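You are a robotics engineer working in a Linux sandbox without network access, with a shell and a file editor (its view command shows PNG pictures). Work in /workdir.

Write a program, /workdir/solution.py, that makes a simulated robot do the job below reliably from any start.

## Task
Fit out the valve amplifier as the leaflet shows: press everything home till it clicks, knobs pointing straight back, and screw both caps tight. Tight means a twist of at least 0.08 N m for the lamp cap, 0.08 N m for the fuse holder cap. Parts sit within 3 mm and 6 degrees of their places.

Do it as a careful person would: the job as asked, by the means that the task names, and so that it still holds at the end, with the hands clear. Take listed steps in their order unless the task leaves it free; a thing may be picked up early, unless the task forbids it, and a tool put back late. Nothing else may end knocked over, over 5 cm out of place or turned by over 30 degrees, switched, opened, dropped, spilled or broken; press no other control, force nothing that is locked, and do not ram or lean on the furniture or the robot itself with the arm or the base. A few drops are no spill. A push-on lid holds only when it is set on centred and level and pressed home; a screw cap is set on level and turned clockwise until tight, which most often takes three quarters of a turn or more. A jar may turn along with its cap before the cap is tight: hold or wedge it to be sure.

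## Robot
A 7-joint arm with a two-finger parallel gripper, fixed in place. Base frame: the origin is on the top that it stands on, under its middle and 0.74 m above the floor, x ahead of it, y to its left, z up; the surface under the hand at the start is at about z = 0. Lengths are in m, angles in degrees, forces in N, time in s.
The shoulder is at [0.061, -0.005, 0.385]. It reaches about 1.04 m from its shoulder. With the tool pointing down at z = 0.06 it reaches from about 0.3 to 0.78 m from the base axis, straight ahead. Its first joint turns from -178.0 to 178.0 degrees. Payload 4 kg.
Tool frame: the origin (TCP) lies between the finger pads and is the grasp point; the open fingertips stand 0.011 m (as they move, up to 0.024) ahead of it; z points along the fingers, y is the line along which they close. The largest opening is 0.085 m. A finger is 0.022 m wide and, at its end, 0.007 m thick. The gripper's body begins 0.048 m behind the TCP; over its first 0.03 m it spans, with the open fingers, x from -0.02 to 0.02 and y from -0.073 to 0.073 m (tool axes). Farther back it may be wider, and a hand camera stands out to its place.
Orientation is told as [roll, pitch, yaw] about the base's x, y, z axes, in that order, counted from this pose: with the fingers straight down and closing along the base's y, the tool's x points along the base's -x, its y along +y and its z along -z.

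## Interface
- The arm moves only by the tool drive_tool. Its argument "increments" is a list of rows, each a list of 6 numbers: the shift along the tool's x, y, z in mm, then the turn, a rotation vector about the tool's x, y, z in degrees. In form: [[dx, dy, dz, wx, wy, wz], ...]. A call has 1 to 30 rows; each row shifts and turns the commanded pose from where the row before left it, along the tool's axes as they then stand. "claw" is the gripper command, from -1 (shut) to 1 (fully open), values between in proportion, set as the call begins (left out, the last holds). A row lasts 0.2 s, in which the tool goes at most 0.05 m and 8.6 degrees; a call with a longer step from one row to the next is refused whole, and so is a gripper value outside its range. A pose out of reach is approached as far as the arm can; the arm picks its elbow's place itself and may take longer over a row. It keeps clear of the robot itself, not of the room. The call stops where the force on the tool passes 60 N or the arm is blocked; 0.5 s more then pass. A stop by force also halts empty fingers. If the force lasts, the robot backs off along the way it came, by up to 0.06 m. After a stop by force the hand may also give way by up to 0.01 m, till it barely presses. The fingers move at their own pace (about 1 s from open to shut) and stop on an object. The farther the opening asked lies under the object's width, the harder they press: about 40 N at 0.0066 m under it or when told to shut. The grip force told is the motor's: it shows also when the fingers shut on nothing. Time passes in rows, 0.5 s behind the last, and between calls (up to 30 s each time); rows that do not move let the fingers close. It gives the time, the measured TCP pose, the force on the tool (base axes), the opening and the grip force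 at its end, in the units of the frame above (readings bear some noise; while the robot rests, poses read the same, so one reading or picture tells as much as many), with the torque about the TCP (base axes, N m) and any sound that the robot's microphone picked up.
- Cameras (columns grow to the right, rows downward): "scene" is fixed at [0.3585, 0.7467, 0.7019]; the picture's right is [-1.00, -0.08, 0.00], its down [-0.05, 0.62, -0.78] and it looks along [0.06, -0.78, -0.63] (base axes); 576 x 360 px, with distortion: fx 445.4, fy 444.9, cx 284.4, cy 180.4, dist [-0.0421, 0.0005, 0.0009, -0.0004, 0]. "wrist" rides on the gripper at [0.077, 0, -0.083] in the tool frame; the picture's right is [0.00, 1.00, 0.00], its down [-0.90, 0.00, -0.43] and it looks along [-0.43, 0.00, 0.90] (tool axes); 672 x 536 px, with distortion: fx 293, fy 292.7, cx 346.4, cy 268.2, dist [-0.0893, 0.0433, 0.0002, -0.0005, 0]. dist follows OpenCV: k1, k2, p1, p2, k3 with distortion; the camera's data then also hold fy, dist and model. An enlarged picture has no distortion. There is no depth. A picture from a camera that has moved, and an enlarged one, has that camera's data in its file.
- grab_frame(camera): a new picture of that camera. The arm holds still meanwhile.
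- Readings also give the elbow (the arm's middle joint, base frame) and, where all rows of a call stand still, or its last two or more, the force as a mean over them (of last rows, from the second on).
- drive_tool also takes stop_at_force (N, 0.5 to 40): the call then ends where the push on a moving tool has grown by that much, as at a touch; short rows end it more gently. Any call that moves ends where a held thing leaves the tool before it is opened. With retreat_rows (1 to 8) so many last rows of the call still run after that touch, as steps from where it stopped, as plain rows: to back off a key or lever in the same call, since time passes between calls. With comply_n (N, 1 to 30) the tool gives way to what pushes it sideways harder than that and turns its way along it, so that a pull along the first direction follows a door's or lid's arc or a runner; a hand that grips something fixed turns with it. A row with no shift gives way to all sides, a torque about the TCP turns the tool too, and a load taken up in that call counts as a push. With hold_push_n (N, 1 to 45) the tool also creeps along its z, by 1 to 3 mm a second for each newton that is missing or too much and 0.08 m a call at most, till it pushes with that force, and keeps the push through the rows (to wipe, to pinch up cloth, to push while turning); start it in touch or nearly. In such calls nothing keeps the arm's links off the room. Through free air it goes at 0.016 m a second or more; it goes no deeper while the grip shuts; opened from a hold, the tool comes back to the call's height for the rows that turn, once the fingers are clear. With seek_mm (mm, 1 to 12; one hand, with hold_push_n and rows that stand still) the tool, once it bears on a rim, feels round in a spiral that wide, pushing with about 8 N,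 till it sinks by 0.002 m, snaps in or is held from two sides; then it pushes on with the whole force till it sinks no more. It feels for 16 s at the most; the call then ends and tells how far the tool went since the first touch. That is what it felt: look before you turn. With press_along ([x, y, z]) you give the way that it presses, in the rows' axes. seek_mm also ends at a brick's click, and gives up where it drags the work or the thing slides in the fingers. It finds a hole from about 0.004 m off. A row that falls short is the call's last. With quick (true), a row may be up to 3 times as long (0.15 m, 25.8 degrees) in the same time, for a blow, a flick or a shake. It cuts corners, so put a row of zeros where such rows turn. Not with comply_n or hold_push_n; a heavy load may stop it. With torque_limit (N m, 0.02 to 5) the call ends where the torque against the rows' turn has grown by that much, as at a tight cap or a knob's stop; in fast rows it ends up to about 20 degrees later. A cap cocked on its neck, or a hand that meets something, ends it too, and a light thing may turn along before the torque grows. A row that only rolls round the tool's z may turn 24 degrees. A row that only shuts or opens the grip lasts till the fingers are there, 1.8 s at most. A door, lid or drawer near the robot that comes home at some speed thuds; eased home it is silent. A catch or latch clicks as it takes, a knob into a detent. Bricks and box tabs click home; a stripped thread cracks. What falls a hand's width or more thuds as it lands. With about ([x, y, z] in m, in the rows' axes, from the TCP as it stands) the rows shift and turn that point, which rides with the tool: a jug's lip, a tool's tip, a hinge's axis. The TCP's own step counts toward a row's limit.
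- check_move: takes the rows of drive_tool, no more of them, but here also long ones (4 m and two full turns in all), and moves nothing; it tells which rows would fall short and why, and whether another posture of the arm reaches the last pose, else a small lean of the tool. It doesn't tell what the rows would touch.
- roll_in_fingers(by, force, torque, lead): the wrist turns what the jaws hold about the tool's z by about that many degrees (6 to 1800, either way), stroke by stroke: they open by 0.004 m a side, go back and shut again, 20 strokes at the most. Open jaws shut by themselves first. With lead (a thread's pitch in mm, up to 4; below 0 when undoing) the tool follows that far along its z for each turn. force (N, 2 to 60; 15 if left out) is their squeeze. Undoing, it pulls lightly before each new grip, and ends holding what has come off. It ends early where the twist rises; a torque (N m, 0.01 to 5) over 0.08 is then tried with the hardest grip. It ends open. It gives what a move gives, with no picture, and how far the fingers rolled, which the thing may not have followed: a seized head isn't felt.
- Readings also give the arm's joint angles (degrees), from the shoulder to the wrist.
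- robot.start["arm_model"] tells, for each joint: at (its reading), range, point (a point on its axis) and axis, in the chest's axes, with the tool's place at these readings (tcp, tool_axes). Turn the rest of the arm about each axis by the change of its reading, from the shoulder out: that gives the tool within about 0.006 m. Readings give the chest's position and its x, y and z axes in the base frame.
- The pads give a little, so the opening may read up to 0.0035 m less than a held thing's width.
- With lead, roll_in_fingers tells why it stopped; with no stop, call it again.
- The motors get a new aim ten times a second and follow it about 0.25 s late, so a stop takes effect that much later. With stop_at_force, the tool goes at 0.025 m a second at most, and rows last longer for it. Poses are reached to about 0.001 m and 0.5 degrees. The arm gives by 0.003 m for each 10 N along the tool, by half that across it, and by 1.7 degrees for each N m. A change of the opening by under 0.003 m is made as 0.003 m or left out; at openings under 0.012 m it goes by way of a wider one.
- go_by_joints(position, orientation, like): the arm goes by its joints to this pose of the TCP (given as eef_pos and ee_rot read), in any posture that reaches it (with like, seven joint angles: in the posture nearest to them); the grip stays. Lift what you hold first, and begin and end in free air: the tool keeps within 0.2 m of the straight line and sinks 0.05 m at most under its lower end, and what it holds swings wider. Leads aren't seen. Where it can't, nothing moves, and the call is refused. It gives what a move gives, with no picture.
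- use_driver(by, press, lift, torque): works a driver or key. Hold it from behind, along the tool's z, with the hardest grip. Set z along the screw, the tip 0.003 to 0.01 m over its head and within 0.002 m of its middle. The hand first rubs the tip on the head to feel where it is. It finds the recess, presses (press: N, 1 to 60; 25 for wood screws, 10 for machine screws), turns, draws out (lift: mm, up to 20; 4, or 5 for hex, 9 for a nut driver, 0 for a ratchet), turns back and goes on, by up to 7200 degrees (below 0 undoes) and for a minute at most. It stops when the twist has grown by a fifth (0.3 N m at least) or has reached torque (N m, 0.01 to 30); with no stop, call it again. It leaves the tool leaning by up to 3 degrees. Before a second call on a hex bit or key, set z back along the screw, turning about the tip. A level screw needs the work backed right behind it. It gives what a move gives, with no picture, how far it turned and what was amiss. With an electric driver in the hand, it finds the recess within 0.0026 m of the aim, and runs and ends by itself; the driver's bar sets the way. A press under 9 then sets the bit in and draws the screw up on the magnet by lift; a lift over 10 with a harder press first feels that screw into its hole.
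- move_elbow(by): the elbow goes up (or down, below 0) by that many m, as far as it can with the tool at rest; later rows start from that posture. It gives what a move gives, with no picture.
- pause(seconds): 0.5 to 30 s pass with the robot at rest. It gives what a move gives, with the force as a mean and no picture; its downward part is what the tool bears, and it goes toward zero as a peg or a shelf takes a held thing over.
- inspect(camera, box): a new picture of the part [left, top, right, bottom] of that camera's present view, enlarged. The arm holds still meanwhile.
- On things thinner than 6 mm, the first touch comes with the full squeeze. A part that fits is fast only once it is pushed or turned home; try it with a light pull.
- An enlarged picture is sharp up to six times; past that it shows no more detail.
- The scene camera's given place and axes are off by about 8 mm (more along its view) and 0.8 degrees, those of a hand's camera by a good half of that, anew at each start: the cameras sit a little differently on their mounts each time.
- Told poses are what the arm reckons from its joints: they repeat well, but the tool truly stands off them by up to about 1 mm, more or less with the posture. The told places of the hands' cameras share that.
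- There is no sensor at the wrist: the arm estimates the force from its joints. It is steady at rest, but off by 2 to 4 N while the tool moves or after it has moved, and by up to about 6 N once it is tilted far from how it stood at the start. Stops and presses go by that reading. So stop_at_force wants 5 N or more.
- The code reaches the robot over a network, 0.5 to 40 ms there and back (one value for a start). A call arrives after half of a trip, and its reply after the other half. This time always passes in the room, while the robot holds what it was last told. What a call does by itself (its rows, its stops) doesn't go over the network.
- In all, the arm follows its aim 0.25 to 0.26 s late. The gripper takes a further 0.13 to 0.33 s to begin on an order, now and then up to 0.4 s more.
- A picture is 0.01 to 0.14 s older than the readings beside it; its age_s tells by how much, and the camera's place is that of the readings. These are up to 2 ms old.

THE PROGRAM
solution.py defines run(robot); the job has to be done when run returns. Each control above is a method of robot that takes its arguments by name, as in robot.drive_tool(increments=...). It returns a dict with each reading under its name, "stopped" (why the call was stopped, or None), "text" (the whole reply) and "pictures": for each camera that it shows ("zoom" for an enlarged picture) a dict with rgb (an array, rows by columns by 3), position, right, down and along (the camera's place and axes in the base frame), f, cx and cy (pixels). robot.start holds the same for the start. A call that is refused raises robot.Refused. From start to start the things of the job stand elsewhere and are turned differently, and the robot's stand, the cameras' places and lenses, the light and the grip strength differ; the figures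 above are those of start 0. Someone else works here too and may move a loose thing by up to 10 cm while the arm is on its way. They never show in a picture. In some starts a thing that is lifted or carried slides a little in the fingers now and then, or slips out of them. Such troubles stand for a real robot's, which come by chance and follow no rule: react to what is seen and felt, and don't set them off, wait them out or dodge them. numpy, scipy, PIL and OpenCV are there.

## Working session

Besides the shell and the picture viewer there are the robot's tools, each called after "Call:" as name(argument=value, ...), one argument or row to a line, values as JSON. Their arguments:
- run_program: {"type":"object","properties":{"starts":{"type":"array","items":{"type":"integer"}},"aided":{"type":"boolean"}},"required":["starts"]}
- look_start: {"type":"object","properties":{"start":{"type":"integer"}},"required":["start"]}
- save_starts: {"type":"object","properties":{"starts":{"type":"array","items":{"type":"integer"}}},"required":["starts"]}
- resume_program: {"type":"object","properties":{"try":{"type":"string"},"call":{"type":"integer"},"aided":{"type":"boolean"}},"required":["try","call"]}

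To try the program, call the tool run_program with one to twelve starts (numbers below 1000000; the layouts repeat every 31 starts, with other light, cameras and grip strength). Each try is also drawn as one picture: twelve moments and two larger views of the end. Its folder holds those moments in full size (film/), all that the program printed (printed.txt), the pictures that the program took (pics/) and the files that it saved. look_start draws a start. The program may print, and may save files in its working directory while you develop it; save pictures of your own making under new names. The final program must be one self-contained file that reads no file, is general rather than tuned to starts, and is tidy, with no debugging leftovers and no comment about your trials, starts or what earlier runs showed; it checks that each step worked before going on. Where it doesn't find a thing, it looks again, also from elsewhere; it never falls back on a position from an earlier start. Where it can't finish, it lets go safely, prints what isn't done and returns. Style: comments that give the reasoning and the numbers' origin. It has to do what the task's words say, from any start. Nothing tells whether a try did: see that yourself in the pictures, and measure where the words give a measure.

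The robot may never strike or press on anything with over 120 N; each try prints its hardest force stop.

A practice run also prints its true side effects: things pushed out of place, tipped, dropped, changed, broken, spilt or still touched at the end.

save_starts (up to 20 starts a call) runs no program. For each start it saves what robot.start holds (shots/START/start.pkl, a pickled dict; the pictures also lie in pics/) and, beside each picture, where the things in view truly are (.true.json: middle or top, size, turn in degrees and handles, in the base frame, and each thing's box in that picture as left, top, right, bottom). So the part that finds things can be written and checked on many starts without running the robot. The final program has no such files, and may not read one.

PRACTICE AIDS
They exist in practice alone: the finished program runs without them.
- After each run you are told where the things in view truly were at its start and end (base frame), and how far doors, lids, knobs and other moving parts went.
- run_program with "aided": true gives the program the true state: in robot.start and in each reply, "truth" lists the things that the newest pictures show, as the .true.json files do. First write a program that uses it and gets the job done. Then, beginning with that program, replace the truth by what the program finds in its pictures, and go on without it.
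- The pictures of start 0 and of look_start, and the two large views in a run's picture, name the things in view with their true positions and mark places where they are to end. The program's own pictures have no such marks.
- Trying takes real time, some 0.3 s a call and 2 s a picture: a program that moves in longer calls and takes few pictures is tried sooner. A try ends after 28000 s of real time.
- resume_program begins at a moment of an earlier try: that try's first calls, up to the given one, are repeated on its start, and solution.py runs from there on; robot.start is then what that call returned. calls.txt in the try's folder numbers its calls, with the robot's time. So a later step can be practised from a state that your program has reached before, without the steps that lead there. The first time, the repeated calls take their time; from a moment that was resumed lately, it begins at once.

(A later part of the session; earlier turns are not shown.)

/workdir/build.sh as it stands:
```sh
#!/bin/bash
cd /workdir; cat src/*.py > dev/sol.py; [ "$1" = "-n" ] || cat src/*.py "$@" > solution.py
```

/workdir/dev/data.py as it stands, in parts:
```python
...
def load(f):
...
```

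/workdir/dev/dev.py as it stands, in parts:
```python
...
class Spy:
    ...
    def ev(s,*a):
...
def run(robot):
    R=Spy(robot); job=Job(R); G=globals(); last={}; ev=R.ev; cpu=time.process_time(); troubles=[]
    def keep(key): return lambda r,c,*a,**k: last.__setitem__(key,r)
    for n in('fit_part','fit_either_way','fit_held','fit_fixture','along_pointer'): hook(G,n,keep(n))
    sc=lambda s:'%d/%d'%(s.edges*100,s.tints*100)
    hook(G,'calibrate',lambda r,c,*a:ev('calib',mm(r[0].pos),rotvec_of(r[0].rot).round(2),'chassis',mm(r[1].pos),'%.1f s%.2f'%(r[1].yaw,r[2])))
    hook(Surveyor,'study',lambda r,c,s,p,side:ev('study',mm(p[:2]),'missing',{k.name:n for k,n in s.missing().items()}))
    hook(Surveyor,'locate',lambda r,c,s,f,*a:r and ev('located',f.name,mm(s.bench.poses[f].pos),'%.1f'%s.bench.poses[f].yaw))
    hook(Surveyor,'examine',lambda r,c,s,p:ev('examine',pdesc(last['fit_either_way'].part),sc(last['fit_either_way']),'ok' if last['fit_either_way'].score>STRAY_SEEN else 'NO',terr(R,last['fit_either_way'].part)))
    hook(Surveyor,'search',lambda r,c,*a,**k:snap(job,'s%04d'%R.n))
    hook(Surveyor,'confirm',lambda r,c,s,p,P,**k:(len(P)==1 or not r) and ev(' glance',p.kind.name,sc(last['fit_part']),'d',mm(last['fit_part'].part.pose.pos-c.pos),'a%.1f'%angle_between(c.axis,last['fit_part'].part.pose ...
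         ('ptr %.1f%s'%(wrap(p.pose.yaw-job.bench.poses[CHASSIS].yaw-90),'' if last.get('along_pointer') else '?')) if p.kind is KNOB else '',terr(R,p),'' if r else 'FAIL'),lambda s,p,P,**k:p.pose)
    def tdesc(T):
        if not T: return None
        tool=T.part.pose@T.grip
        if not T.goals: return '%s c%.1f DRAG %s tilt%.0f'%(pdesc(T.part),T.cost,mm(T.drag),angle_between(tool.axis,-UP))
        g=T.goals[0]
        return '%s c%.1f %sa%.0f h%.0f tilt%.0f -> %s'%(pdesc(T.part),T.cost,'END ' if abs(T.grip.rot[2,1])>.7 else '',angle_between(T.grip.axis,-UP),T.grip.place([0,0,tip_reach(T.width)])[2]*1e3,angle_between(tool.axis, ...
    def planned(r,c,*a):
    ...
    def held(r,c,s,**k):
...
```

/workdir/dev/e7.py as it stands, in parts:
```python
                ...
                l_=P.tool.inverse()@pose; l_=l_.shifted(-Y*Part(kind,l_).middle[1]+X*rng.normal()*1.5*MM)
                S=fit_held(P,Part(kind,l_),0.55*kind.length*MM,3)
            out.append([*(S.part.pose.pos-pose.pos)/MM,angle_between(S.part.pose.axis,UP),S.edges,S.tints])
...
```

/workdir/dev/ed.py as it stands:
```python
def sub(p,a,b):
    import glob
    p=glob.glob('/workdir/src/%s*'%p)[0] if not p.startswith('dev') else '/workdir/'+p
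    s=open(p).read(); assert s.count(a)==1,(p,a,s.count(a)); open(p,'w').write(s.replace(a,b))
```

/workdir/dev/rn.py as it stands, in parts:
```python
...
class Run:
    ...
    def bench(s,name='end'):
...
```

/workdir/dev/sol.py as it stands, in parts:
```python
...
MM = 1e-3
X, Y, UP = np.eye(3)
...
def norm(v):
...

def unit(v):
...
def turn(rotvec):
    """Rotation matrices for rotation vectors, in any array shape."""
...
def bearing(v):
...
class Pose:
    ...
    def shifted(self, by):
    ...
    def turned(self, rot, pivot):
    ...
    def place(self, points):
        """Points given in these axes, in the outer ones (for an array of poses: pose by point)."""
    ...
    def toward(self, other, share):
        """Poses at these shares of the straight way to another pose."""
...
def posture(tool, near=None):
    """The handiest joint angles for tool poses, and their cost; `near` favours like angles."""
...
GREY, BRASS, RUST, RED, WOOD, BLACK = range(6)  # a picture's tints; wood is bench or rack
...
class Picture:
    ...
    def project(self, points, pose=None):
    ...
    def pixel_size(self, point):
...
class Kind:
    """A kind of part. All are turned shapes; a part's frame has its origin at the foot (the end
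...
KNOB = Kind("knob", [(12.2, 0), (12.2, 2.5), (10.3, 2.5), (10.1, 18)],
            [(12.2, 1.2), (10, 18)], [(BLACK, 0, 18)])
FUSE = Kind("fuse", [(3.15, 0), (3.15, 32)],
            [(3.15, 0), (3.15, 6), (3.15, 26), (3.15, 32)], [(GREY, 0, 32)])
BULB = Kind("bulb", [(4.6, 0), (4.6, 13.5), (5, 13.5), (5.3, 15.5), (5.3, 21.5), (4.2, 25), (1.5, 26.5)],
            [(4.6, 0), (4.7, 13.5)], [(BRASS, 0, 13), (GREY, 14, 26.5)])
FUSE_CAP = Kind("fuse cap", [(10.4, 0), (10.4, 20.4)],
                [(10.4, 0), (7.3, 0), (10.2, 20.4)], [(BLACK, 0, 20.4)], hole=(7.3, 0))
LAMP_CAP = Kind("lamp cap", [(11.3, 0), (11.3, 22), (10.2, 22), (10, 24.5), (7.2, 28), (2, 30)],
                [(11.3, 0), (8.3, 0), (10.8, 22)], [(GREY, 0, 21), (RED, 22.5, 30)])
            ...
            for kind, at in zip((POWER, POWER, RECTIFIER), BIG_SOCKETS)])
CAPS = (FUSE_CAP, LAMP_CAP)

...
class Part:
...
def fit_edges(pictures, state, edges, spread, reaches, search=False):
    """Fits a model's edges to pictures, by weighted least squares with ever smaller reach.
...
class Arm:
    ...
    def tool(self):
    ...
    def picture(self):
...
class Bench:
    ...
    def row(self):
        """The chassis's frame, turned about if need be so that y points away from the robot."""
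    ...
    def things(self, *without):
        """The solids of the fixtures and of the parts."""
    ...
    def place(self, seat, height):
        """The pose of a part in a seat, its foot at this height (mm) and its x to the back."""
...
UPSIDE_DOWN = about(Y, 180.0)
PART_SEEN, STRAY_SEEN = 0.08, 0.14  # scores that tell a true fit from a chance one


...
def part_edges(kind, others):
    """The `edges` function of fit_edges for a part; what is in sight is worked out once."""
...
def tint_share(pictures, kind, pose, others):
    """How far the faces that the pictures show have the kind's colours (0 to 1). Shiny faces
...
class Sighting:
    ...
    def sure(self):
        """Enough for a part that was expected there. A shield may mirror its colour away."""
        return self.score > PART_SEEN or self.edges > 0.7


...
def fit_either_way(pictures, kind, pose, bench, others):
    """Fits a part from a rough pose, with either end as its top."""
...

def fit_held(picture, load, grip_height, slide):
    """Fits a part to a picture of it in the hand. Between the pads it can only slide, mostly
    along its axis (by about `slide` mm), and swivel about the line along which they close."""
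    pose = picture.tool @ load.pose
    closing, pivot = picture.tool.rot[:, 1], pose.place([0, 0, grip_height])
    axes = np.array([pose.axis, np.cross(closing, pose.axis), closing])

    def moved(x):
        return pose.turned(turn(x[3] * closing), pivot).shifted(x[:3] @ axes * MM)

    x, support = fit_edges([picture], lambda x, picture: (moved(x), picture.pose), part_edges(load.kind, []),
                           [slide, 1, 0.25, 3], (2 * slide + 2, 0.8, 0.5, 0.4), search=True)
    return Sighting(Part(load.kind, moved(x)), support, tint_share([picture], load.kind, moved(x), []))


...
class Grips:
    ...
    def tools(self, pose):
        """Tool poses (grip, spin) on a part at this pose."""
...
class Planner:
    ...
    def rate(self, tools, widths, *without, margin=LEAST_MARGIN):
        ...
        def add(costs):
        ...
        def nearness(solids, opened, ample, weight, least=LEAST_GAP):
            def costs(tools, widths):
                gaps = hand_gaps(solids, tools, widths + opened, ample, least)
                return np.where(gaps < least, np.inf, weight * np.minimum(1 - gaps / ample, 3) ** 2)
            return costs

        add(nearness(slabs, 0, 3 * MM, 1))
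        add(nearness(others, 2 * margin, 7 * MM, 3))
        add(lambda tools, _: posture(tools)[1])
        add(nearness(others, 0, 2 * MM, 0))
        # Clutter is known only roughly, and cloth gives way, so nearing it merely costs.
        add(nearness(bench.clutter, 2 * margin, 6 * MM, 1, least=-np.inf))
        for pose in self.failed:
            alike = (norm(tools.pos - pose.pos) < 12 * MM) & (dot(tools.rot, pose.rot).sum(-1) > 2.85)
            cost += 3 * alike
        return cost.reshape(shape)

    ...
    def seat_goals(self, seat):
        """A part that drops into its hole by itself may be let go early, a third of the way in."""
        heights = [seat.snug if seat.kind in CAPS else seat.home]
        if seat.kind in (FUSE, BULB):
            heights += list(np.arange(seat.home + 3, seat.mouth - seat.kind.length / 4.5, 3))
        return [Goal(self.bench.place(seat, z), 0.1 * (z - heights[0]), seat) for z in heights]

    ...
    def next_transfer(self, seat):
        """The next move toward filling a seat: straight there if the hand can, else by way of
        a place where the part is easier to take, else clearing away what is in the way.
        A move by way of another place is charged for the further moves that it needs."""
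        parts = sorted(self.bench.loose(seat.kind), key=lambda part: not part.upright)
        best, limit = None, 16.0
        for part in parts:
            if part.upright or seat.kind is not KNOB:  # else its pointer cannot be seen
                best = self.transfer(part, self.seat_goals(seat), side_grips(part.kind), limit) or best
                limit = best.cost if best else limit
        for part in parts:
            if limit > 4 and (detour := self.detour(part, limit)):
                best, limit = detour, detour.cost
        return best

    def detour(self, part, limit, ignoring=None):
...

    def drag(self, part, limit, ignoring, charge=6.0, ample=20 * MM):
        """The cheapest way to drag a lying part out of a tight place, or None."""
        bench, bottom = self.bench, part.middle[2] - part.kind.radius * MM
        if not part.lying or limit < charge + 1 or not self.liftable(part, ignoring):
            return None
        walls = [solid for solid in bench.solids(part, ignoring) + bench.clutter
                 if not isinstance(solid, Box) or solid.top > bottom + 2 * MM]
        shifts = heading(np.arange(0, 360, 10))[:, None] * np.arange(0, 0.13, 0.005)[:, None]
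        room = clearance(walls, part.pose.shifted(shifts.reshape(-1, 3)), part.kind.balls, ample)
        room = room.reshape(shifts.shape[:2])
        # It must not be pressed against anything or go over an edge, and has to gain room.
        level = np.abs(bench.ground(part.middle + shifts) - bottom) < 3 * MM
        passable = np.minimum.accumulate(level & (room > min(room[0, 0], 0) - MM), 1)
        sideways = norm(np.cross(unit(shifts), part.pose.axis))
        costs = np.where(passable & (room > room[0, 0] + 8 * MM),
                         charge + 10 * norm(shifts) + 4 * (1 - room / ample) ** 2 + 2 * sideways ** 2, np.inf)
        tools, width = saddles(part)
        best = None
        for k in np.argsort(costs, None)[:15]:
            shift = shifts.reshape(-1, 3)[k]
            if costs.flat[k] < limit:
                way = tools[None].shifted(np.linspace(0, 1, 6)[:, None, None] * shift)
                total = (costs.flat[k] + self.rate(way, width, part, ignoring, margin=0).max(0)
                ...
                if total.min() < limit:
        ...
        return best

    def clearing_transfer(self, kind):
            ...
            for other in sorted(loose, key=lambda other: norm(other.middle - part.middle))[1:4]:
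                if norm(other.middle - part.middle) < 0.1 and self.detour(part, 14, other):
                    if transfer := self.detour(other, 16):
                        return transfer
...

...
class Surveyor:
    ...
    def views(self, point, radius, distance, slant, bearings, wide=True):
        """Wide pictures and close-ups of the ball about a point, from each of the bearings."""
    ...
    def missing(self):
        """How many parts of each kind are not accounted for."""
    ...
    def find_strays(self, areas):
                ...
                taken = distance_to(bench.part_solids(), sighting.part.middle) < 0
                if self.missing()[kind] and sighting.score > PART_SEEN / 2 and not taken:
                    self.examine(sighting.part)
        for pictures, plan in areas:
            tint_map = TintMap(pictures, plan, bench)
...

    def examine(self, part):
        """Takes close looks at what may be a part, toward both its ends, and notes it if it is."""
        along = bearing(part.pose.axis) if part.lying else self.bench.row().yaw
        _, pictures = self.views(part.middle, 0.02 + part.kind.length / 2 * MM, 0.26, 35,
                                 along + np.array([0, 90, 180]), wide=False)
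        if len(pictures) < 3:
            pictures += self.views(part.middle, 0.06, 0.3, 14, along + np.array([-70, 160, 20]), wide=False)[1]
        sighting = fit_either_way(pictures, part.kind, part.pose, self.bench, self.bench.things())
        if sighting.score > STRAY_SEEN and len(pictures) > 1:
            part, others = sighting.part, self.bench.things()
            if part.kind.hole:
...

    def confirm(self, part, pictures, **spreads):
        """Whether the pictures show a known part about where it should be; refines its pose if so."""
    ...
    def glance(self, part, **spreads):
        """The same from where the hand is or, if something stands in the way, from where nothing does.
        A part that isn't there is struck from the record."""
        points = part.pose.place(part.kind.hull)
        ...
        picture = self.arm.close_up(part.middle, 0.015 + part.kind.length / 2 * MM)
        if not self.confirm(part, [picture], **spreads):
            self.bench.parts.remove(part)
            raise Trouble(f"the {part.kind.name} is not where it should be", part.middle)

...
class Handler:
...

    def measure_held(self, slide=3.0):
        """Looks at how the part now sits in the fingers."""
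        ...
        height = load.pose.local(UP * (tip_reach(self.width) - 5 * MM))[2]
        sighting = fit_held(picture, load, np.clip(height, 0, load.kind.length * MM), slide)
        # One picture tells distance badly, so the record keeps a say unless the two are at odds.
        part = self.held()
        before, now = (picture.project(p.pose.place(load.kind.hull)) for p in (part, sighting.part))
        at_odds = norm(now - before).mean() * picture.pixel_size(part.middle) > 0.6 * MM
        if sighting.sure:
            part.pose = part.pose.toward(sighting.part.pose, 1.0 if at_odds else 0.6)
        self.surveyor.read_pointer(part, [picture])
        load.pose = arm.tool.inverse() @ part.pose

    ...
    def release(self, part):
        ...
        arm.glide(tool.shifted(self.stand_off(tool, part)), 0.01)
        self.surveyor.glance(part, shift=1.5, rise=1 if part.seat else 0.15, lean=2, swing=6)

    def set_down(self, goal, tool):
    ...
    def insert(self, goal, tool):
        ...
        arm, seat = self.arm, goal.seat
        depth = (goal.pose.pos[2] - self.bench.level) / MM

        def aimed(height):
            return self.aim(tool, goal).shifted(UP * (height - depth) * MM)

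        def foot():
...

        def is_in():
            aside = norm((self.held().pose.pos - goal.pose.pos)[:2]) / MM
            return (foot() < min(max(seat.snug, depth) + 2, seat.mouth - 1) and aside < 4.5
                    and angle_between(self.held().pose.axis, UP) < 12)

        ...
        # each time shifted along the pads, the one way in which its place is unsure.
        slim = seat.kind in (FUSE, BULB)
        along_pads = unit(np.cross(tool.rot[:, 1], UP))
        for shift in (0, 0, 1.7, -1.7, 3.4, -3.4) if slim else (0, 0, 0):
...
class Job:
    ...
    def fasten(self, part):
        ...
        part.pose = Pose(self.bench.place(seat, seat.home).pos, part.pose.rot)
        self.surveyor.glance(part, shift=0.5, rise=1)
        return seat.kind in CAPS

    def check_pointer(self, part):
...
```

```bash
cd /workdir; sed -n '/^286 /,/^297 /p;/^328 /,/^338 /p;/^369 /,/^380 /p' runs/022_start28/log.txt | cut -c1-260; echo; sed -n '/^442 /,/^452 /p;/^479 /,/^489 /p;/^555 /,/^577 /p' runs/022_start28/log.txt | cut -c1-230; grep -h DRAG -A3 runs/02[12]_*/ev.txt | cut -c1-150
```

```text
286 drive incre=1 claw=-0.86 t 421.0 [259.8, -222.8, 222.5] [-6, 4, 44] F [-0.4, 0.8, -0.7] Tz -0.06 w 5.5 0 q [-41, 13, 4, 134, 6, 26, -97]  
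287 drive incre=20 t 425.6 [299.0, -222.1, 106.1] [7, -15, -180] F [0.3, 0.4, -0.4] Tz -0.06 w 5.5 0 q [-44, 43, -20, 122, 48, 38, -14]  
288 go_by  t 427.6 [300.0, -221.6, 107.0] [7, -15, -180] F [-0.1, 0.5, 0.7] Tz -0.02 w 5.5 0 q [-26, 41, 5, 122, 22, 28, 11]  
289 drive incre=2 t 428.5 [298.4, -222.1, 75.8] [7, -15, -179] F [0.1, 0.0, 0.0] Tz -0.05 w 5.5 0 q [-25, 46, 7, 123, 23, 23, 10]  
290 inspect
   #  glance bulb 95/94 d (0.4 -0.6 -0.0) a0.9 z5.5   
291 drive incre=6 stop_=7.0 t 430.3 [300.5, -225.9, 50.2] [8, -15, 180] F [-0.2, -0.4, -0.3] Tz 0.13 w 5.5 0 q [-24, 50, 8, 121, 23, 20, 8]  
292 drive incre=2 stop_=7.0 t 431.2 [300.1, -225.9, 42.9] [7, -15, 179] F [0.0, -0.2, 0.1] Tz 0.27 w 5.5 0 q [-25, 51, 8, 121, 23, 19, 8]  
293 drive incre=2 stop_=7.0 t 432.1 [299.9, -227.1, 37.4] [7, -15, 180] F [0.1, -0.7, 0.4] Tz 0.02 w 5.5 0 q [-25, 52, 8, 121, 24, 18, 8]  
294 drive incre=6 hold_=6.0 t 433.8 [299.9, -226.8, 33.7] [7, -15, 180] F [-0.8, 0.6, 5.6] Tz 0.06 w 5.5 0 q [-25, 52, 8, 121, 24, 18, 8]  
295 drive incre=20 hold_=6.0 t 438.4 [202.0, -227.6, 33.0] [7, -15, 180] F [3.3, 1.7, 5.6] Tz 0.03 w 6.0 1 q [-27, 54, 19, 136, 29, -1, 11]  
296 drive incre=5 t 439.9 [200.3, -221.6, 71.1] [7, -15, 180] F [0.0, 0.4, -0.5] Tz 0.08 w 5.5 0 q [-28, 46, 17, 138, 30, 5, 12]  
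297 inspect
328 drive incre=1 claw=-0.86 t 485.6 [260.1, -240.9, 156.5] [0, -14, 165] F [0.6, 0.1, -0.2] Tz 0.07 w 5.5 0 q [-51, 34, -10, 119, 18, 41, 12]  
329 drive incre=4 t 487.0 [218.0, -227.0, 107.5] [0, -15, -176] F [1.1, 0.7, 0.2] Tz 0.25 w 5.5 0 q [-47, 39, -5, 130, 33, 26, 15]  
330 drive incre=2 t 487.9 [217.1, -227.2, 77.5] [0, -15, -175] F [0.3, 0.6, 0.3] Tz 0.26 w 5.5 0 q [-43, 44, 0, 130, 36, 20, 12]  
331 inspect
   #  glance bulb 94/91 d (-0.1 -0.5 -0.0) a0.4 z5.5   
332 drive incre=6 stop_=7.0 t 489.7 [217.1, -228.1, 49.9] [0, -15, -175] F [-0.5, 1.0, 0.9] Tz 0.22 w 5.5 0 q [-42, 48, 3, 130, 38, 14, 10]  
333 drive incre=2 stop_=7.0 t 490.8 [216.8, -227.4, 43.5] [0, -15, -175] F [0.3, 1.3, 1.0] Tz 0.21 w 5.5 0 q [-41, 50, 3, 130, 38, 14, 10]  
334 drive incre=2 stop_=7.0 t 491.7 [217.3, -228.3, 38.5] [0, -15, -175] F [0.8, 0.7, 0.9] Tz 0.26 w 5.5 0 q [-41, 51, 4, 129, 38, 13, 10]  
335 drive incre=6 hold_=6.0 t 493.4 [218.5, -229.3, 31.9] [0, -15, -175] F [1.3, -0.7, 3.2] Tz 0.21 w 6.0 1 q [-40, 52, 5, 129, 39, 12, 10]  
336 drive incre=12 hold_=6.0 t 495.6 [186.6, -221.7, 33.6] [0, -15, -175] F [0.4, 2.2, 0.5] Tz 0.03 w 10.1 1 q [-39, 52, 10, 134, 41, 5, 10]  stopped in row 9: the force on the tool passed its limit at 60 N (the 
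   # STOP stopped in row 9: the force on the tool passed its limit at 60 N (the readings are from after the stop); the c
337 drive incre=4 t 496.9 [187.9, -222.9, 73.1] [0, -15, -175] F [-0.4, 0.7, 0.0] Tz 0.17 w 6.0 0 q [-43, 44, 4, 135, 40, 13, 12]  
338 inspect
369 drive incre=1 claw=-0.86 t 540.6 [218.9, -250.3, 157.2] [-2, -14, 150] F [0.2, 1.5, 0.5] Tz 0.22 w 6.7 0 q [-63, 34, -12, 120, 14, 41, 10]  
370 drive incre=23 t 545.8 [170.1, -224.9, 105.2] [7, 0, -12] F [0.6, 1.2, 0.3] Tz 0.1 w 6.7 0 q [-58, 36, 15, 138, -47, 17, -76]  
371 go_by  t 548.5 [170.4, -225.0, 105.7] [7, 0, -12] F [-0.2, 1.3, -0.1] Tz 0.07 w 6.7 0 q [-72, 36, -4, 137, -8, 13, -115]  
372 drive incre=2 t 549.4 [169.6, -225.7, 75.0] [7, 0, -12] F [0.5, 0.6, 0.4] Tz 0.1 w 6.7 0 q [-72, 42, -4, 138, -9, 5, -114]  
373 inspect
   #  glance bulb 98/82 d (0.2 0.7 -0.0) a0.8 z5.6   
374 drive incre=6 stop_=7.0 t 551.2 [171.4, -221.2, 48.5] [7, 0, -11] F [0.9, 1.9, 0.5] Tz 0.13 w 6.7 0 q [-72, 48, -5, 138, -9, 0, -113]  
375 drive incre=2 stop_=7.0 t 552.1 [171.4, -220.7, 41.3] [7, 0, -11] F [0.4, 1.5, 1.0] Tz 0.15 w 6.7 0 q [-72, 49, -5, 138, -9, -1, -113]  
376 drive incre=2 stop_=7.0 t 553.0 [171.1, -218.8, 36.3] [7, 0, -11] F [0.4, 1.5, 0.4] Tz 0.22 w 6.7 0 q [-72, 50, -5, 138, -10, -3, -113]  
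377 drive incre=6 hold_=6.0 t 555.4 [170.6, -220.3, 32.6] [7, 0, -11] F [1.0, 2.3, 10.0] Tz 0.23 w 1.2 8 q [-73, 51, -6, 138, -9, -4, -113]  
378 drive incre=5 hold_=6.0 t 556.9 [146.4, -215.3, 31.0] [7, 0, -11] F [0.5, 2.0, 2.0] Tz 0.13 w 6.0 1 q [-76, 52, -5, 141, -7, -7, -110]  
379 drive incre=5 t 558.4 [145.9, -219.6, 71.2] [7, 0, -11] F [-0.5, 1.4, -1.2] Tz -0.01 w 6.0 0 q [-76, 43, -4, 141, -8, 2, -110]  
380 inspect

442 drive incre=1 claw=-0.46 t 646.8 [28.6, -394.1, 70.8] [0, -18, -121] F [0.5, 0.7, 0.2] Tz -0.08 w 23.3 0 q [-64, 49, 31, 134, 41, -19, 101]  
443 drive incre=18 t 651.0 [22.7, -410.6, 188.2] [0, 52, -119] F [1.7, 2.6, -0.6] Tz 0.17 w 23.3 0 q [-114, 69, -26, 58, 4, 106, 154]  
444 drive incre=5 t 652.7 [22.8, -408.2, 67.4] [0, 52, -119] F [1.0, 2.2, -0.1] Tz 0.25 w 23.3 0 q [-113, 81, -24, 54, 7, 97, 157]  
445 inspect
   #  glance bulb 93/90 d (-0.3 -0.6 -0.0) a0.4 z5.7   
446 drive incre=6 stop_=7.0 t 654.5 [22.5, -410.2, 39.2] [0, 52, -118] F [0.7, 2.5, -0.1] Tz 0.11 w 23.3 0 q [-113, 84, -23, 52, 8, 96, 158]  
447 drive incre=2 stop_=7.0 t 655.4 [23.0, -410.1, 32.3] [0, 52, -118] F [0.6, 2.6, -0.1] Tz 0.22 w 23.3 0 q [-112, 84, -23, 51, 8, 96, 158]  
448 drive incre=2 stop_=7.0 t 656.3 [22.8, -410.7, 28.7] [0, 52, -118] F [0.9, 2.9, -0.4] Tz 0.24 w 23.3 0 q [-112, 85, -23, 50, 8, 97, 158]  
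449 drive incre=1 claw=-1.0 t 657.8 [22.8, -410.6, 28.6] [0, 52, -118] F [1.2, 2.6, -0.3] Tz 0.26 w 0.0 29 q [-112, 85, -23, 50, 8, 97, 158]  
450 drive incre=1 claw=-0.45 t 659.1 [22.8, -410.6, 28.6] [0, 52, -118] F [1.2, 2.6, -0.4] Tz 0.27 w 22.8 0 q [-112, 85, -23, 50, 8, 97, 158]  
451 drive incre=5 t 660.6 [22.9, -410.0, 69.0] [0, 52, -118] F [0.8, 3.4, -1.7] Tz -0.04 w 22.8 0 q [-113, 81, -24, 54, 7, 98, 157]  
   # TROUBLE the fingers did not get hold of the bulb
452 drive incre=5 t 662.2 [23.1, -410.7, 160.2] [0, 52, -118] F [1.3, 2.6, -1.2] Tz -0.01 w 22.8 0 q [-114, 72, -25, 57, 5, 103, 155]  
479 drive incre=1 claw=-0.46 t 694.6 [101.3, -361.9, 153.2] [-20, -8, -107] F [0.8, 1.3, 0.6] Tz 0.19 w 22.8 0 q [-75, 37, -10, 117, 41, 42, 103]  
480 drive incre=12 t 697.8 [30.1, -397.1, 129.3] [0, 42, -120] F [0.6, 2.2, -1.3] Tz 0.0 w 22.8 0 q [-116, 66, -26, 72, 7, 85, 152]  
481 drive incre=2 t 698.8 [31.2, -395.9, 69.3] [0, 43, -120] F [1.0, 1.7, -0.3] Tz 0.13 w 22.8 0 q [-115, 72, -25, 71, 8, 81, 153]  
482 inspect
   #  glance bulb 96/90 d (-0.2 -0.5 -0.0) a0.2 z5.5   
483 drive incre=6 stop_=7.0 t 700.6 [30.3, -396.8, 41.7] [0, 43, -121] F [1.3, 2.1, -0.5] Tz 0.31 w 22.8 0 q [-115, 75, -24, 69, 9, 79, 154]  
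484 drive incre=2 stop_=7.0 t 701.5 [30.3, -397.2, 33.5] [0, 43, -121] F [1.7, 2.0, -0.3] Tz 0.0 w 22.8 0 q [-115, 76, -24, 69, 9, 79, 154]  
485 drive incre=2 stop_=7.0 t 702.4 [30.4, -396.9, 29.9] [0, 43, -120] F [1.7, 1.6, -0.1] Tz 0.38 w 22.8 0 q [-115, 76, -24, 69, 9, 79, 154]  
486 drive incre=1 claw=-1.0 t 704.0 [30.4, -396.8, 29.8] [0, 43, -120] F [1.9, 1.4, 0.4] Tz 0.27 w 0.0 32 q [-115, 76, -24, 69, 9, 79, 154]  
487 drive incre=1 claw=-0.46 t 705.3 [30.4, -396.8, 29.8] [0, 43, -120] F [1.8, 1.4, 0.4] Tz 0.26 w 22.8 0 q [-115, 76, -24, 69, 9, 79, 154]  
488 drive incre=5 t 706.8 [29.7, -396.9, 69.4] [0, 43, -120] F [1.3, 1.5, 0.0] Tz 0.17 w 22.8 0 q [-116, 72, -25, 71, 9, 81, 154]  
   # TROUBLE the fingers did not get hold of the bulb
489 drive incre=5 t 708.3 [30.3, -397.4, 161.9] [0, 43, -120] F [0.8, 1.7, -0.4] Tz 0.04 w 22.8 0 q [-116, 63, -27, 72, 6, 88, 152]  
555 drive incre=1 claw=-0.46 t 796.1 [117.3, -315.5, 151.1] [-24, -4, -79] F [0.9, 0.1, 1.4] Tz 0.05 w 23.5 0 q [-66, 35, -13, 129, 57, 38, 103]  
556 drive incre=30 t 802.7 [56.5, -373.8, 129.1] [0, -43, 79] F [1.5, 2.9, 0.1] Tz 0.27 w 23.5 0 q [-84, 62, 19, 77, -18, 87, 8]  
557 go_by  t 804.4 [56.1, -373.6, 129.8] [0, -43, 79] F [1.2, 1.6, 0.1] Tz 0.35 w 23.5 0 q [-96, 62, -3, 76, -2, 86, -6]  
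558 drive incre=3 t 805.5 [56.8, -373.0, 69.3] [0, -43, 79] F [1.5, 1.7, 0.7] Tz 0.33 w 23.5 0 q [-96, 68, -2, 75, -3, 80, -5]  
559 inspect
   #  glance bulb 97/58 d (-0.7 -1.8 -0.1) a0.1 z5.7   
560 drive incre=6 stop_=7.0 t 807.2 [55.0, -375.6, 41.5] [0, -43, 79] F [1.0, 2.0, 0.6] Tz 0.49 w 23.5 0 q [-96, 71, -2, 73, -3, 78, -5]  
561 drive incre=2 stop_=7.0 t 808.1 [56.9, -375.2, 34.3] [0, -43, 80] F [1.5, 1.8, 0.2] Tz 0.34 w 23.5 0 q [-95, 72, -2, 73, -3, 78, -5]  
562 drive incre=2 stop_=7.0 t 809.1 [54.9, -374.6, 29.6] [0, -43, 79] F [1.5, 2.1, 0.4] Tz 0.21 w 23.5 0 q [-95, 72, -2, 72, -3, 78, -5]  
563 drive incre=1 claw=-1.0 t 810.4 [54.9, -374.6, 29.8] [0, -43, 79] F [1.4, 2.2, 0.9] Tz 0.23 w 8.4 40 q [-95, 72, -2, 72, -3, 78, -5]  
   #  grip w8.4/11.0 f40 off (-0.5 0.8 0.0)
564 drive incre=4 t 811.7 [55.1, -374.9, 50.5] [0, -43, 79] F [1.1, 2.2, -0.3] Tz 0.09 w 8.4 39 q [-96, 70, -3, 73, -2, 79, -6]  
565 drive incre=30 t 818.3 [264.3, 23.1, 131.0] [-21, 40, -85] F [0.9, 1.0, 0.1] Tz 0.29 w 8.4 39 q [-64, 73, -62, 121, 34, 57, 82]  
566 drive incre=4 t 819.6 [226.5, 78.2, 141.4] [0, 45, -45] F [1.5, 1.2, 0.5] Tz 0.48 w 8.4 40 q [-57, 77, -69, 128, 41, 56, 92]  
567 go_by  t 823.1 [227.1, 78.1, 140.6] [0, 45, -45] F [0.9, 1.7, 1.0] Tz 0.29 w 8.4 40 q [-35, 52, -30, 128, -4, 42, 146]  
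568 drive incre=1 t 823.9 [227.7, 79.0, 110.9] [0, 45, -46] F [1.0, 1.5, 0.5] Tz 0.42 w 8.4 40 q [-34, 57, -28, 128, -2, 37, 146]  
569 inspect
   #  held 91/36 d (-1.9 1.6 1.8) a6.2  TAKEN 
570 grab_frame
   #  refit s0.86 (-0.5 0.5 0.0) 0.18
571 drive incre=2 t 825.0 [226.2, 79.2, 107.6] [0, 38, -45] F [1.2, 1.7, 0.7] Tz 0.39 w 8.4 40 q [-31, 53, -27, 132, -2, 30, 144]  
572 drive incre=2 t 825.9 [226.9, 79.6, 101.7] [0, 39, -46] F [1.3, 0.4, 5.8] Tz 0.49 w 8.4 40 q [-31, 54, -27, 132, -2, 30, 144]  
573 drive incre=5 stop_=7.0 t 826.9 [226.9, 79.7, 101.7] [0, 39, -46] F [1.2, 0.9, 2.1] Tz 0.46 w 8.4 40 q [-31, 54, -27, 132, -1, 30, 144]  stopped in row 2: the force on the tool changed by as much as was aske
574 drive incre=2 t 827.8 [227.1, 79.5, 110.1] [0, 39, -46] F [0.8, 0.9, 0.5] Tz 0.36 w 8.4 40 q [-32, 53, -28, 132, -2, 31, 144]  
575 inspect
   #  held 87/45 d (-0.2 0.3 0.6) a0.4  TAKEN 
576 drive incre=2 t 828.7 [226.7, 79.3, 106.4] [0, 38, -46] F [0.4, 1.0, 1.6] Tz 0.34 w 8.4 40 q [-32, 54, -28, 132, -1, 30, 144]  
577 drive incre=2 t 829.6 [227.3, 79.0, 100.7] [0, 38, -45] F [0.2, 1.4, 1.7] Tz 0.32 w 0.0 32 q [-31, 54, -27, 132, -1, 29, 144]  stopped in row 2: the held thing left the tool; the commanded pose is 
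592 t905 PLAN preamp valve (246 368 9) LY1/89 c9.5 DRAG (-105.0 0.0 0.0) tilt7 cpu2
597 t917  glance preamp valve 76/95 d (-0.3 0.0 0.0) a0.1 z9.3  T(1.7 -0.8 -1.3)/90 
604 t929  glance preamp valve 72/92 d (9.2 0.9 0.0) a0.6 z9.4  T(1.9 -0.5 -0.2)/90 
604 t929 PLAN preamp valve (150 369 9) LY2/89 c4.8 a90 h31 tilt1 -> lay cpu2
--
261 t393 PLAN bulb (175 -274 4) LY84/89 c6.2 DRAG (-2.6 -14.8 0.0) tilt0 cpu3
266 t404  glance bulb 90/91 d (0.6 -0.0 -0.0) a0.5 z4.5   
273 t412  glance bulb 90/91 d (-1.0 2.6 0.0) a0.6 z4.5   
273 t412 PLAN bulb (171 -287 4) LY85/89 c7.4 a90 h25 tilt1 -> lay cpu3
--
622 t948 PLAN preamp valve (192 542 10) LY105/90 c7.2 DRAG (-17.1 -47.0 0.0) tilt0 cpu2
626 t954  glance preamp valve 78/85 d (0.4 0.4 0.0) a0.8 z10.0  T(1.2 -0.1 -0.9)/90 
633 t964  glance preamp valve 73/80 d (-5.0 1.4 -0.1) a0.6 z10.0  T(0.4 -0.5 -0.9)/90 
633 t964 PLAN preamp valve (170 497 10) LY105/90 c4.3 a52 h31 tilt38 -> seat cpu0
--
270 t412 PLAN bulb (260 -271 5) LY115/89 c7.5 DRAG (15.0 -26.0 0.0) tilt15 cpu2
275 t424  glance bulb 95/92 d (-1.7 0.2 -0.0) a1.1 z5.4   
282 t433  glance bulb 33/1 d (-0.5 -5.1 -0.0) a3.2 z5.4   FAIL
282 t433 TROUBLE the bulb is not where it should be
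--
560 t866 PLAN preamp valve (188 504 9) LY63/88 c6.4 DRAG (-19.3 -23.0 0.0) tilt0 cpu2
565 t878  glance preamp valve 77/85 d (-0.2 0.5 -0.0) a0.9 z9.1  T(2.6 1.3 -1.1)/90 
572 t886  glance preamp valve 37/86 d (6.6 -5.6 0.0) a0.2 z9.2  T(-1.0 -2.3 -1.0)/90 
572 t886 PLAN preamp valve (176 476 9) LY61/88 c5.3 a90 h21 tilt2 -> lay cpu2
--
598 t957 PLAN preamp valve (479 204 9) LY22/89 c6.4 DRAG (-34.5 -6.1 0.0) tilt0 cpu2
602 t966  glance preamp valve 84/84 d (-0.2 0.0 -0.0) a0.7 z9.2  T(0.0 0.7 -1.0)/90 
609 t975  glance preamp valve 21/5 d (-0.3 -7.7 0.0) a14.6 z9.2  T(-9.5 13.6 -1.0)/90 FAIL
609 t975 TROUBLE the preamp valve is not where it should be
--
638 t1011 PLAN preamp valve (454 185 9) LY22/89 c6.5 DRAG (-25.0 0.0 0.0) tilt0 cpu2
643 t1024  glance preamp valve 83/82 d (0.0 0.3 -0.1) a0.6 z9.2  T(0.4 0.8 -1.1)/90 
650 t1033  glance preamp valve 65/83 d (5.5 2.0 0.0) a1.9 z9.3  T(-0.8 1.0 -0.1)/90 
650 t1033 PLAN preamp valve (435 186 9) LY20/89 c4.9 a90 h31 tilt1 -> lay cpu1
--
304 t475 PLAN bulb (180 -247 4) LY-19/87 c6.8 DRAG (-14.8 2.6 0.0) tilt0 cpu4
309 t486  glance bulb 81/91 d (0.2 -0.1 -0.0) a0.3 z4.0   
316 t494  glance bulb 59/87 d (3.6 4.1 0.0) a0.8 z4.1   
316 t494 PLAN bulb (168 -241 4) LY-20/87 c7.8 a90 h25 tilt3 -> lay cpu3
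--
289 t405 PLAN bulb (175 -275 5) LY84/89 c6.2 DRAG (-2.6 -14.8 0.0) tilt0 cpu3
294 t416  glance bulb 94/91 d (-0.1 -0.0 -0.0) a0.5 z4.9   
299 t422 STOP stopped in row 3: the force on the tool passed its limit at 60 N (the readings are from after the stop); the c
301 t424  glance bulb 33/0 d (1.2 -1.4 -0.0) a0.8 z4.9   FAIL
--
332 t472 PLAN bulb (183 -289 5) LY82/89 c7.3 DRAG (-15.0 -26.0 0.0) tilt0 cpu3
337 t490  glance bulb 87/84 d (-0.5 0.4 -0.0) a0.2 z5.2   
344 t498  glance bulb 93/82 d (1.0 2.2 -0.1) a0.5 z5.1   
344 t498 PLAN bulb (168 -313 5) LY82/89 c8.3 a90 h23 tilt1 -> lay cpu3
--
640 t1000 PLAN preamp valve (192 542 9) LY105/90 c7.2 DRAG (-17.1 -47.0 0.0) tilt0 cpu2
644 t1006  glance preamp valve 79/85 d (0.3 0.0 0.0) a0.7 z9.9  T(1.3 -0.3 -1.0)/90 
651 t1015  glance preamp valve 75/79 d (1.7 8.3 0.1) a1.9 z10.0  T(0.7 -0.7 0.0)/90 
651 t1015 PLAN preamp valve (177 504 10) LY104/90 c4.7 a52 h31 tilt38 -> seat cpu0
--
285 t416 PLAN bulb (293 -229 5) LY-178/90 c15.4 DRAG (-100.0 0.0 0.0) tilt17 cpu3
290 t428  glance bulb 95/94 d (0.4 -0.6 -0.0) a0.9 z5.5   
297 t440  glance bulb 37/9 d (-0.4 2.2 0.0) a0.6 z5.5   FAIL
297 t440 TROUBLE the bulb is not where it should be
--
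327 t480 PLAN bulb (206 -226 5) LY-175/88 c11.1 DRAG (-54.2 9.6 0.0) tilt15 cpu3
331 t488  glance bulb 94/91 d (-0.1 -0.5 -0.0) a0.4 z5.5   
336 t496 STOP stopped in row 9: the force on the tool passed its limit at 60 N (the readings are from after the stop); the c
338 t497  glance bulb 36/0 d (-2.1 0.8 0.0) a1.0 z5.5   FAIL
--
368 t536 PLAN bulb (175 -216 6) LY168/88 c8.6 DRAG (-24.6 4.3 0.0) tilt7 cpu2
373 t549  glance bulb 98/82 d (0.2 0.7 -0.0) a0.8 z5.6   
380 t558  glance bulb 12/0 d (6.3 -1.7 0.0) a1.3 z5.6   FAIL
380 t558 TROUBLE the bulb is not where it should be
--
411 t604 PLAN bulb (177 -212 6) LY164/88 c8.4 DRAG (-30.0 0.0 0.0) tilt7 cpu2
416 t612  glance bulb 88/89 d (0.3 0.2 -0.0) a0.5 z5.9   
423 t621  glance bulb 90/88 d (1.9 -0.7 -0.1) a0.5 z5.8   
423 t621 PLAN bulb (149 -212 6) LY165/88 c8.4 a105 h25 tilt17 -> lay cpu2
--
260 t400 PLAN bulb (167 -316 4) LY-27/87 c6.3 DRAG (-23.5 8.6 0.0) tilt0 cpu3
266 t417  glance bulb 81/83 d (-0.1 -0.0 -0.0) a0.5 z3.5   
273 t425  glance bulb 82/85 d (0.7 -4.0 -0.0) a0.3 z3.5   
273 t425 PLAN bulb (144 -311 4) LY-28/88 c7.0 a45 h13 tilt43 -> seat cpu2
```

```bash
cd /workdir/dev; python3 - <<'E'
from ed import sub
sub('35','''BULB = Kind("bulb", [(4.6, 0), (4.6, 13.5), (5, 13.5), (5.3, 15.5), (5.3, 21.5), (4.2, 25), (1.5, 26.5)],
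            [(4.6, 0), (4.7, 13.5)], [(BRASS, 0, 13), (GREY, 14, 26.5)])''',
'''BULB = Kind("bulb", [(3.45, 0), (4.55, 1.2), (4.55, 14.7), (5.25, 17), (5.25, 23.1), (3.9, 26.2), (1.1, 27.6)],
            [(3.45, 0), (4.55, 1.2), (4.55, 14.7)], [(BRASS, 1.2, 14.2), (GREY, 15.2, 27.6)])''')
sub('57','''PART_SEEN, STRAY_SEEN = 0.08, 0.14  # scores that tell a true fit from a chance one
''','''PART_SEEN = 0.08  # the score below which a fit is a chance one
''')
sub('57','''        """Enough for a part that was expected there. A shield may mirror its colour away."""
        return self.score > PART_SEEN or self.edges > 0.7
''','''        """Whether to act on it. Edges count for more, since a shield may mirror its colour away.
        Fits to empty sockets and to clutter reach about 0.35."""
        return self.edges * max(self.tints, 0) ** 0.25 > 0.42
''')
sub('57','''def fit_held(picture, load, grip_height, slide):
    """Fits a part to a picture of it in the hand. Between the pads it can only slide, mostly
    along its axis (by about `slide` mm), and swivel about the line along which they close."""
    pose = picture.tool @ load.pose
    closing, pivot = picture.tool.rot[:, 1], pose.place([0, 0, grip_height])
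    axes = np.array([pose.axis, np.cross(closing, pose.axis), closing])

    def moved(x):
        return pose.turned(turn(x[3] * closing), pivot).shifted(x[:3] @ axes * MM)

    x, support = fit_edges([picture], lambda x, picture: (moved(x), picture.pose), part_edges(load.kind, []),
                           [slide, 1, 0.25, 3], (2 * slide + 2, 0.8, 0.5, 0.4), search=True)
    return Sighting(Part(load.kind, moved(x)), support, tint_share([picture], load.kind, moved(x), []))
''','''def fit_held(picture, load, grip_height, others):
    """Fits a part to a picture of it in the hand. Between the pads it can only slide, mostly
    along its axis, and swivel about the line along which they close. Its size in the picture
    is no good measure of its distance, so the camera is left free along its line of sight."""
    pose = picture.tool @ load.pose
    closing, pivot = picture.tool.rot[:, 1], pose.place([0, 0, grip_height])
    axes = np.array([pose.axis, np.cross(closing, pose.axis), closing])
    sight = unit(Part(load.kind, pose).middle - picture.pose.pos)

    def state(x, picture):
        return (pose.turned(turn(x[3] * closing), pivot).shifted(x[:3] @ axes * MM),
                picture.pose.shifted(x[4] * MM * sight))

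    x, support = fit_edges([picture], state, part_edges(load.kind, others), [3, 1, 0.25, 3, 2.5],
                           (8, 0.8, 0.5, 0.4), search=True)
    pose = state(x, picture)[0]
    return Sighting(Part(load.kind, pose), support, tint_share([picture], load.kind, pose, others))
''')
E
sed -i 's/S=fit_held(P,Part(kind,l_),0.55\*kind.length\*MM,3)/S=fit_held(P,Part(kind,l_),0.55*kind.length*MM,others if sys.argv[1]=="sol" else 3)/' e7.py
cp sol.py sol_old.py; cd ..; ./build.sh -n; cd dev; time python3 e7.py sol_old "preamp valve" knob shield "power valve" fuse  > /tmp/old.txt & cd /workdir/dev; time python3 e7.py sol "preamp valve" knob shield "power valve" fuse > /tmp/new.txt; wait; paste <(grep -A4 held /tmp/old.txt) <(grep -A4 held /tmp/new.txt)
```

```text
preamp valve held 30 spread/err/dz/tilt/edges/tints	preamp valve held 30 spread/err/dz/tilt/edges/tints
 med [0.89 1.58 0.54 1.42 0.68 0.91] 	 med [1.36 1.92 0.28 1.46 0.68 0.91] 
 p90 [1.64 2.97 1.43 3.42 0.8  0.94] 	 p90 [2.23 2.92 1.3  3.43 0.83 0.94] 
 max [3.86 3.66 1.81 4.86 0.88 0.96] 	 max [4.1  3.55 1.69 4.88 0.87 0.95] 
 min [ 0.14  0.33 -1.26  0.3   0.5   0.83]	 min [ 0.15  1.14 -1.47  0.11  0.52  0.82]
--	--
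knob held 42 spread/err/dz/tilt/edges/tints	knob held 42 spread/err/dz/tilt/edges/tints
 med [ 1.34  1.76 -0.46  2.76  0.88  0.51] 	 med [ 1.74  2.04 -0.19  2.74  0.9   0.49] 
 p90 [3.03 3.02 0.46 3.49 0.93 0.74] 	 p90 [2.64 2.86 0.94 3.28 0.94 0.77] 
 max [5.71 4.76 1.36 4.08 0.97 0.8 ] 	 max [3.73 3.41 1.11 4.5  0.97 0.82] 
 min [ 0.16  0.98 -2.92  0.77  0.45  0.12]	 min [ 0.48  0.96 -3.5   0.62  0.51  0.12]
--	--
shield held 28 spread/err/dz/tilt/edges/tints	shield held 28 spread/err/dz/tilt/edges/tints
 med [ 0.13  1.62 -0.15  0.46  0.87  0.55] 	 med [1.42 1.83 0.19 0.31 0.88 0.55] 
 p90 [2.69 2.25 0.55 1.34 0.93 0.81] 	 p90 [2.14 2.52 1.36 1.37 0.94 0.81] 
 max [3.38 2.87 1.35 3.28 0.97 0.88] 	 max [3.66 2.79 1.6  2.78 0.97 0.88] 
 min [ 0.01  0.33 -0.94  0.05  0.44  0.21]	 min [ 0.01  1.23 -2.07  0.04  0.47  0.2 ]
--	--
power valve held 18 spread/err/dz/tilt/edges/tints	power valve held 18 spread/err/dz/tilt/edges/tints
 med [0.1  1.07 0.66 0.78 0.7  0.84] 	 med [1.61 1.89 0.49 0.4  0.73 0.84] 
 p90 [1.05 2.49 1.17 2.09 0.75 0.9 ] 	 p90 [2.22 2.75 1.41 1.16 0.76 0.89] 
 max [9.45 8.86 1.39 6.24 0.75 0.92] 	 max [2.92 2.94 1.62 1.95 0.77 0.91] 
 min [ 0.05  0.32 -0.46  0.16  0.35  0.66]	 min [ 0.91  1.04 -1.26  0.04  0.57  0.67]
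--	--
fuse held 21 spread/err/dz/tilt/edges/tints	fuse held 21 spread/err/dz/tilt/edges/tints
 med [ 1.29  2.33 -0.05  4.69  0.59  0.34] 	 med [1.99 2.34 0.02 2.93 0.66 0.33] 
 p90 [5.28 4.44 0.53 5.58 0.83 0.53] 	 p90 [4.64 3.52 1.   4.17 0.83 0.59] 
 max [8.78 6.01 1.34 7.81 0.86 0.63] 	 max [5.19 3.82 1.22 4.87 0.87 0.64] 
 min [ 0.64  1.49 -1.29  0.6   0.33  0.27]	 min [ 0.69  1.17 -0.97  0.61  0.5   0.28]
real	2m31.577s
user	2m30.090s
sys	0m0.552s

real	2m31.869s
user	2m29.583s
sys	0m0.662s
```

```bash
cd /workdir/dev; python3 - <<'E'
from ed import sub
sub('57','''    along its axis, and swivel about the line along which they close. Its size in the picture
    is no good measure of its distance, so the camera is left free along its line of sight."""''',
'''    along its axis, and swivel about the line along which they close. Its radius shows to about
    0.12 mm, which leaves the camera's distance that much in doubt."""''')
sub('57','''    sight = unit(Part(load.kind, pose).middle - picture.pose.pos)
''','''    doubt = (Part(load.kind, pose).middle - picture.pose.pos) * 0.12 / load.kind.radius
''')
sub('57','''        return (pose.turned(turn(x[3] * closing), pivot).shifted(x[:3] @ axes * MM),
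                picture.pose.shifted(x[4] * MM * sight))
''','''        return (pose.turned(turn(x[3] * closing), pivot).shifted(x[:3] @ axes * MM),
                picture.pose.shifted(x[4] * doubt))
''')
sub('57','[3, 1, 0.25, 3, 2.5],','[3, 1, 0.25, 3, 1],')
sub('80','''    def measure_held(self, slide=3.0):''','''    def measure_held(self):''')
sub('80','''        sighting = fit_held(picture, load, np.clip(height, 0, load.kind.length * MM), slide)
        # One picture tells distance badly, so the record keeps a say unless the two are at odds.
        part = self.held()
        before, now = (picture.project(p.pose.place(load.kind.hull)) for p in (part, sighting.part))
        at_odds = norm(now - before).mean() * picture.pixel_size(part.middle) > 0.6 * MM
        if sighting.sure:
            part.pose = part.pose.toward(sighting.part.pose, 1.0 if at_odds else 0.6)
''','''        sighting = fit_held(picture, load, np.clip(height, 0, load.kind.length * MM), self.bench.things())
        part = sighting.part if sighting.sure else self.held()
''')

# surveyor
sub('70','''                if self.missing()[kind] and sighting.score > PART_SEEN / 2 and not taken:
                    self.examine(sighting.part)
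''','''                if self.missing()[kind] and sighting.score > PART_SEEN / 2 and not taken:
                    self.examine(sighting.part)
''')
sub('70','''    def examine(self, part):
        """Takes close looks at what may be a part, toward both its ends, and notes it if it is."""
        along = bearing(part.pose.axis) if part.lying else self.bench.row().yaw
        _, pictures = self.views(part.middle, 0.02 + part.kind.length / 2 * MM, 0.26, 35,
                                 along + np.array([0, 90, 180]), wide=False)
        if len(pictures) < 3:
            pictures += self.views(part.middle, 0.06, 0.3, 14, along + np.array([-70, 160, 20]), wide=False)[1]
        sighting = fit_either_way(pictures, part.kind, part.pose, self.bench, self.bench.things())
        if sighting.score > STRAY_SEEN and len(pictures) > 1:
''','''    def close_views(self, part):
        """Close-ups of a part from its side and toward both its ends, or else from higher up."""
        along = bearing(part.pose.axis) if part.lying else self.bench.row().yaw
        _, pictures = self.views(part.middle, 0.02 + part.kind.length / 2 * MM, 0.26, 35,
                                 along + np.array([0, 90, 180]), wide=False)
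        if len(pictures) < 3:
            pictures += self.views(part.middle, 0.06, 0.3, 14, along + np.array([-70, 160, 20]), wide=False)[1]
        return pictures

    def examine(self, part):
        """Takes close looks at what may be a part, and notes it if it is one."""
        pictures = self.close_views(part)
        sighting = fit_either_way(pictures, part.kind, part.pose, self.bench, self.bench.things())
        if sighting.sure and len(pictures) > 1:
''')
sub('70','''        """The same from where the hand is or, if something stands in the way, from where nothing does.
        A part that isn't there is struck from the record."""''',
'''        """The same from where the hand is or, if something stands in the way, from where nothing does.
        A part that isn't seen from several sides either is struck from the record."""''')
sub('70','''        if not self.confirm(part, [picture], **spreads):
''','''        if not (self.confirm(part, [picture], **spreads)
                or self.confirm(part, self.close_views(part), shift=3, rise=1, lean=3, swing=8)):
''')
sub('80','''        self.surveyor.glance(part, shift=1.5, rise=1 if part.seat else 0.15, lean=2, swing=6)
''','''        if part.kind is KNOB or not part.clicked:  # a click tells more than a picture does
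            self.surveyor.glance(part, shift=1.5, rise=1 if part.seat else 0.15, lean=2, swing=6)
''')
sub('90','''        self.surveyor.glance(part, shift=0.5, rise=1)
        return seat.kind in CAPS
''','''        if seat.kind is KNOB or not part.clicked:
            self.surveyor.glance(part, shift=0.5, rise=1)
        return seat.kind in CAPS
''')
sub('dev/dev.py',"'ok' if last['fit_either_way'].score>STRAY_SEEN else 'NO'","'ok' if last['fit_either_way'].sure else 'NO'")
sub('dev/dev.py',"(len(P)==1 or not r) and ev(' glance',p.kind.name,","(len(P)==1 or not r or 'shift' in k) and ev(' glance%s'%(len(P) if len(P)>1 else ''),p.kind.name,")

# planner
sub('65','''            heights += list(np.arange(seat.home + 3, seat.mouth - seat.kind.length / 4.5, 3))''',
'''            heights += list(np.arange(seat.home + 2, seat.mouth - seat.kind.length / 5, 2))''')
sub('65','''may be let go early, a third of the way in."""''','''may be let go once a fifth of it is in."""''')
sub('65','''        best, limit = None, 16.0''','''        best, limit = None, 20.0''')
sub('65','charge=6.0, ample','charge=9.5, ample')
sub('65','self.detour(part, 14, other)','self.detour(part, 17, other)')
sub('65','self.detour(other, 16)','self.detour(other, 20)')
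sub('65','''        add(lambda tools, _: posture(tools)[1])
''','''        for over in (0, 0.045):  # the hand comes from above
            add(lambda tools, _: posture(tools.shifted(UP * over))[1] / 2)
''')
sub('80','''            return (foot() < min(max(seat.snug, depth) + 2, seat.mouth - 1) and aside < 4.5
''','''            needed = seat.mouth - seat.kind.length / 6 if slim else min(seat.snug + 2, seat.mouth - 1)
            return (foot() < needed and aside < 4.5
''')
sub('80','''        slim = seat.kind in (FUSE, BULB)
        along_pads''','''        along_pads''')
sub('80','''        depth = (goal.pose.pos[2] - self.bench.level) / MM

''','''        depth, slim = (goal.pose.pos[2] - self.bench.level) / MM, seat.kind in SLIM

''')
sub('65','if seat.kind in (FUSE, BULB):','if seat.kind in SLIM:')
sub('35','CAPS = (FUSE_CAP, LAMP_CAP)','CAPS, SLIM = (FUSE_CAP, LAMP_CAP), (FUSE, BULB)')
E
grep -n "goal.seat\b" ../src/80*; cat e2.py
```

```text
142:        if goal.seat:
147:        if goal.seat:  # it drops in as far as it goes by itself
149:            height = goal.seat.home if part.clicked else goal.seat.snug
151:            part.pose = Pose(self.bench.place(goal.seat, height).pos, upright.rot)
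152:            part.seat = goal.seat if goal.seat.fixture is CHASSIS else None
193:        arm, seat = self.arm, goal.seat
from rn import *
class A:
    def __init__(s,q,w): s.joints=np.array(q,float); s.tool=tool_pose(s.joints); s.width=w
    def follow(s,poses):
        for p in poses: s.joints,c=posture(p,s.joints); s.tool=p; print((p.pos*1e3).round(),round(angle_between(p.axis,-UP)),s.joints.round(),round(float(c),1)) if np.random.rand()<0.2 or not np.isfinite(c) else 0
    is_at=Arm.is_at
    def set_posture(s,g,q): print('set',q); s.tool=g; s.joints=q
R=Run('21:22'); b=R.bench('t0800'); pl=Planner(b)
T=pl.next_transfer(SEATS[15]); tool=T.part.pose@T.grip
h=tool.shifted(Handler.stand_off(tool,T.part)); print(angle_between(h.axis,-UP),T.cost,posture(h))
m=Mover(A([-38, 54, -12, 92, 16, 35, -12],0.041),b); m.travel(h)
print('hard')
h=Pose([0.494,-0.2607,0.066],Rotation.from_euler('xyz',[-0.5,67.6,149.4],degrees=True).as_matrix()@POINTING_DOWN)
m=Mover(A([-38, 54, -12, 92, 16, 35, -12],0.041),b); m.travel(h)
b=R.bench('t0642'); st=b.st; print('post')
m=Mover(A(posture(Pose(*st['tool']))[0],0.0207),b); m.load=Part(KINDS[st['load'][0]],Pose(*st['load'][1]))
pl=Planner(b); g,tool=pl.placing(m.load,0.0207,pl.seat_goals(SEATS[12])); m.travel(tool.shifted(UP*(84-53)*MM))
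```

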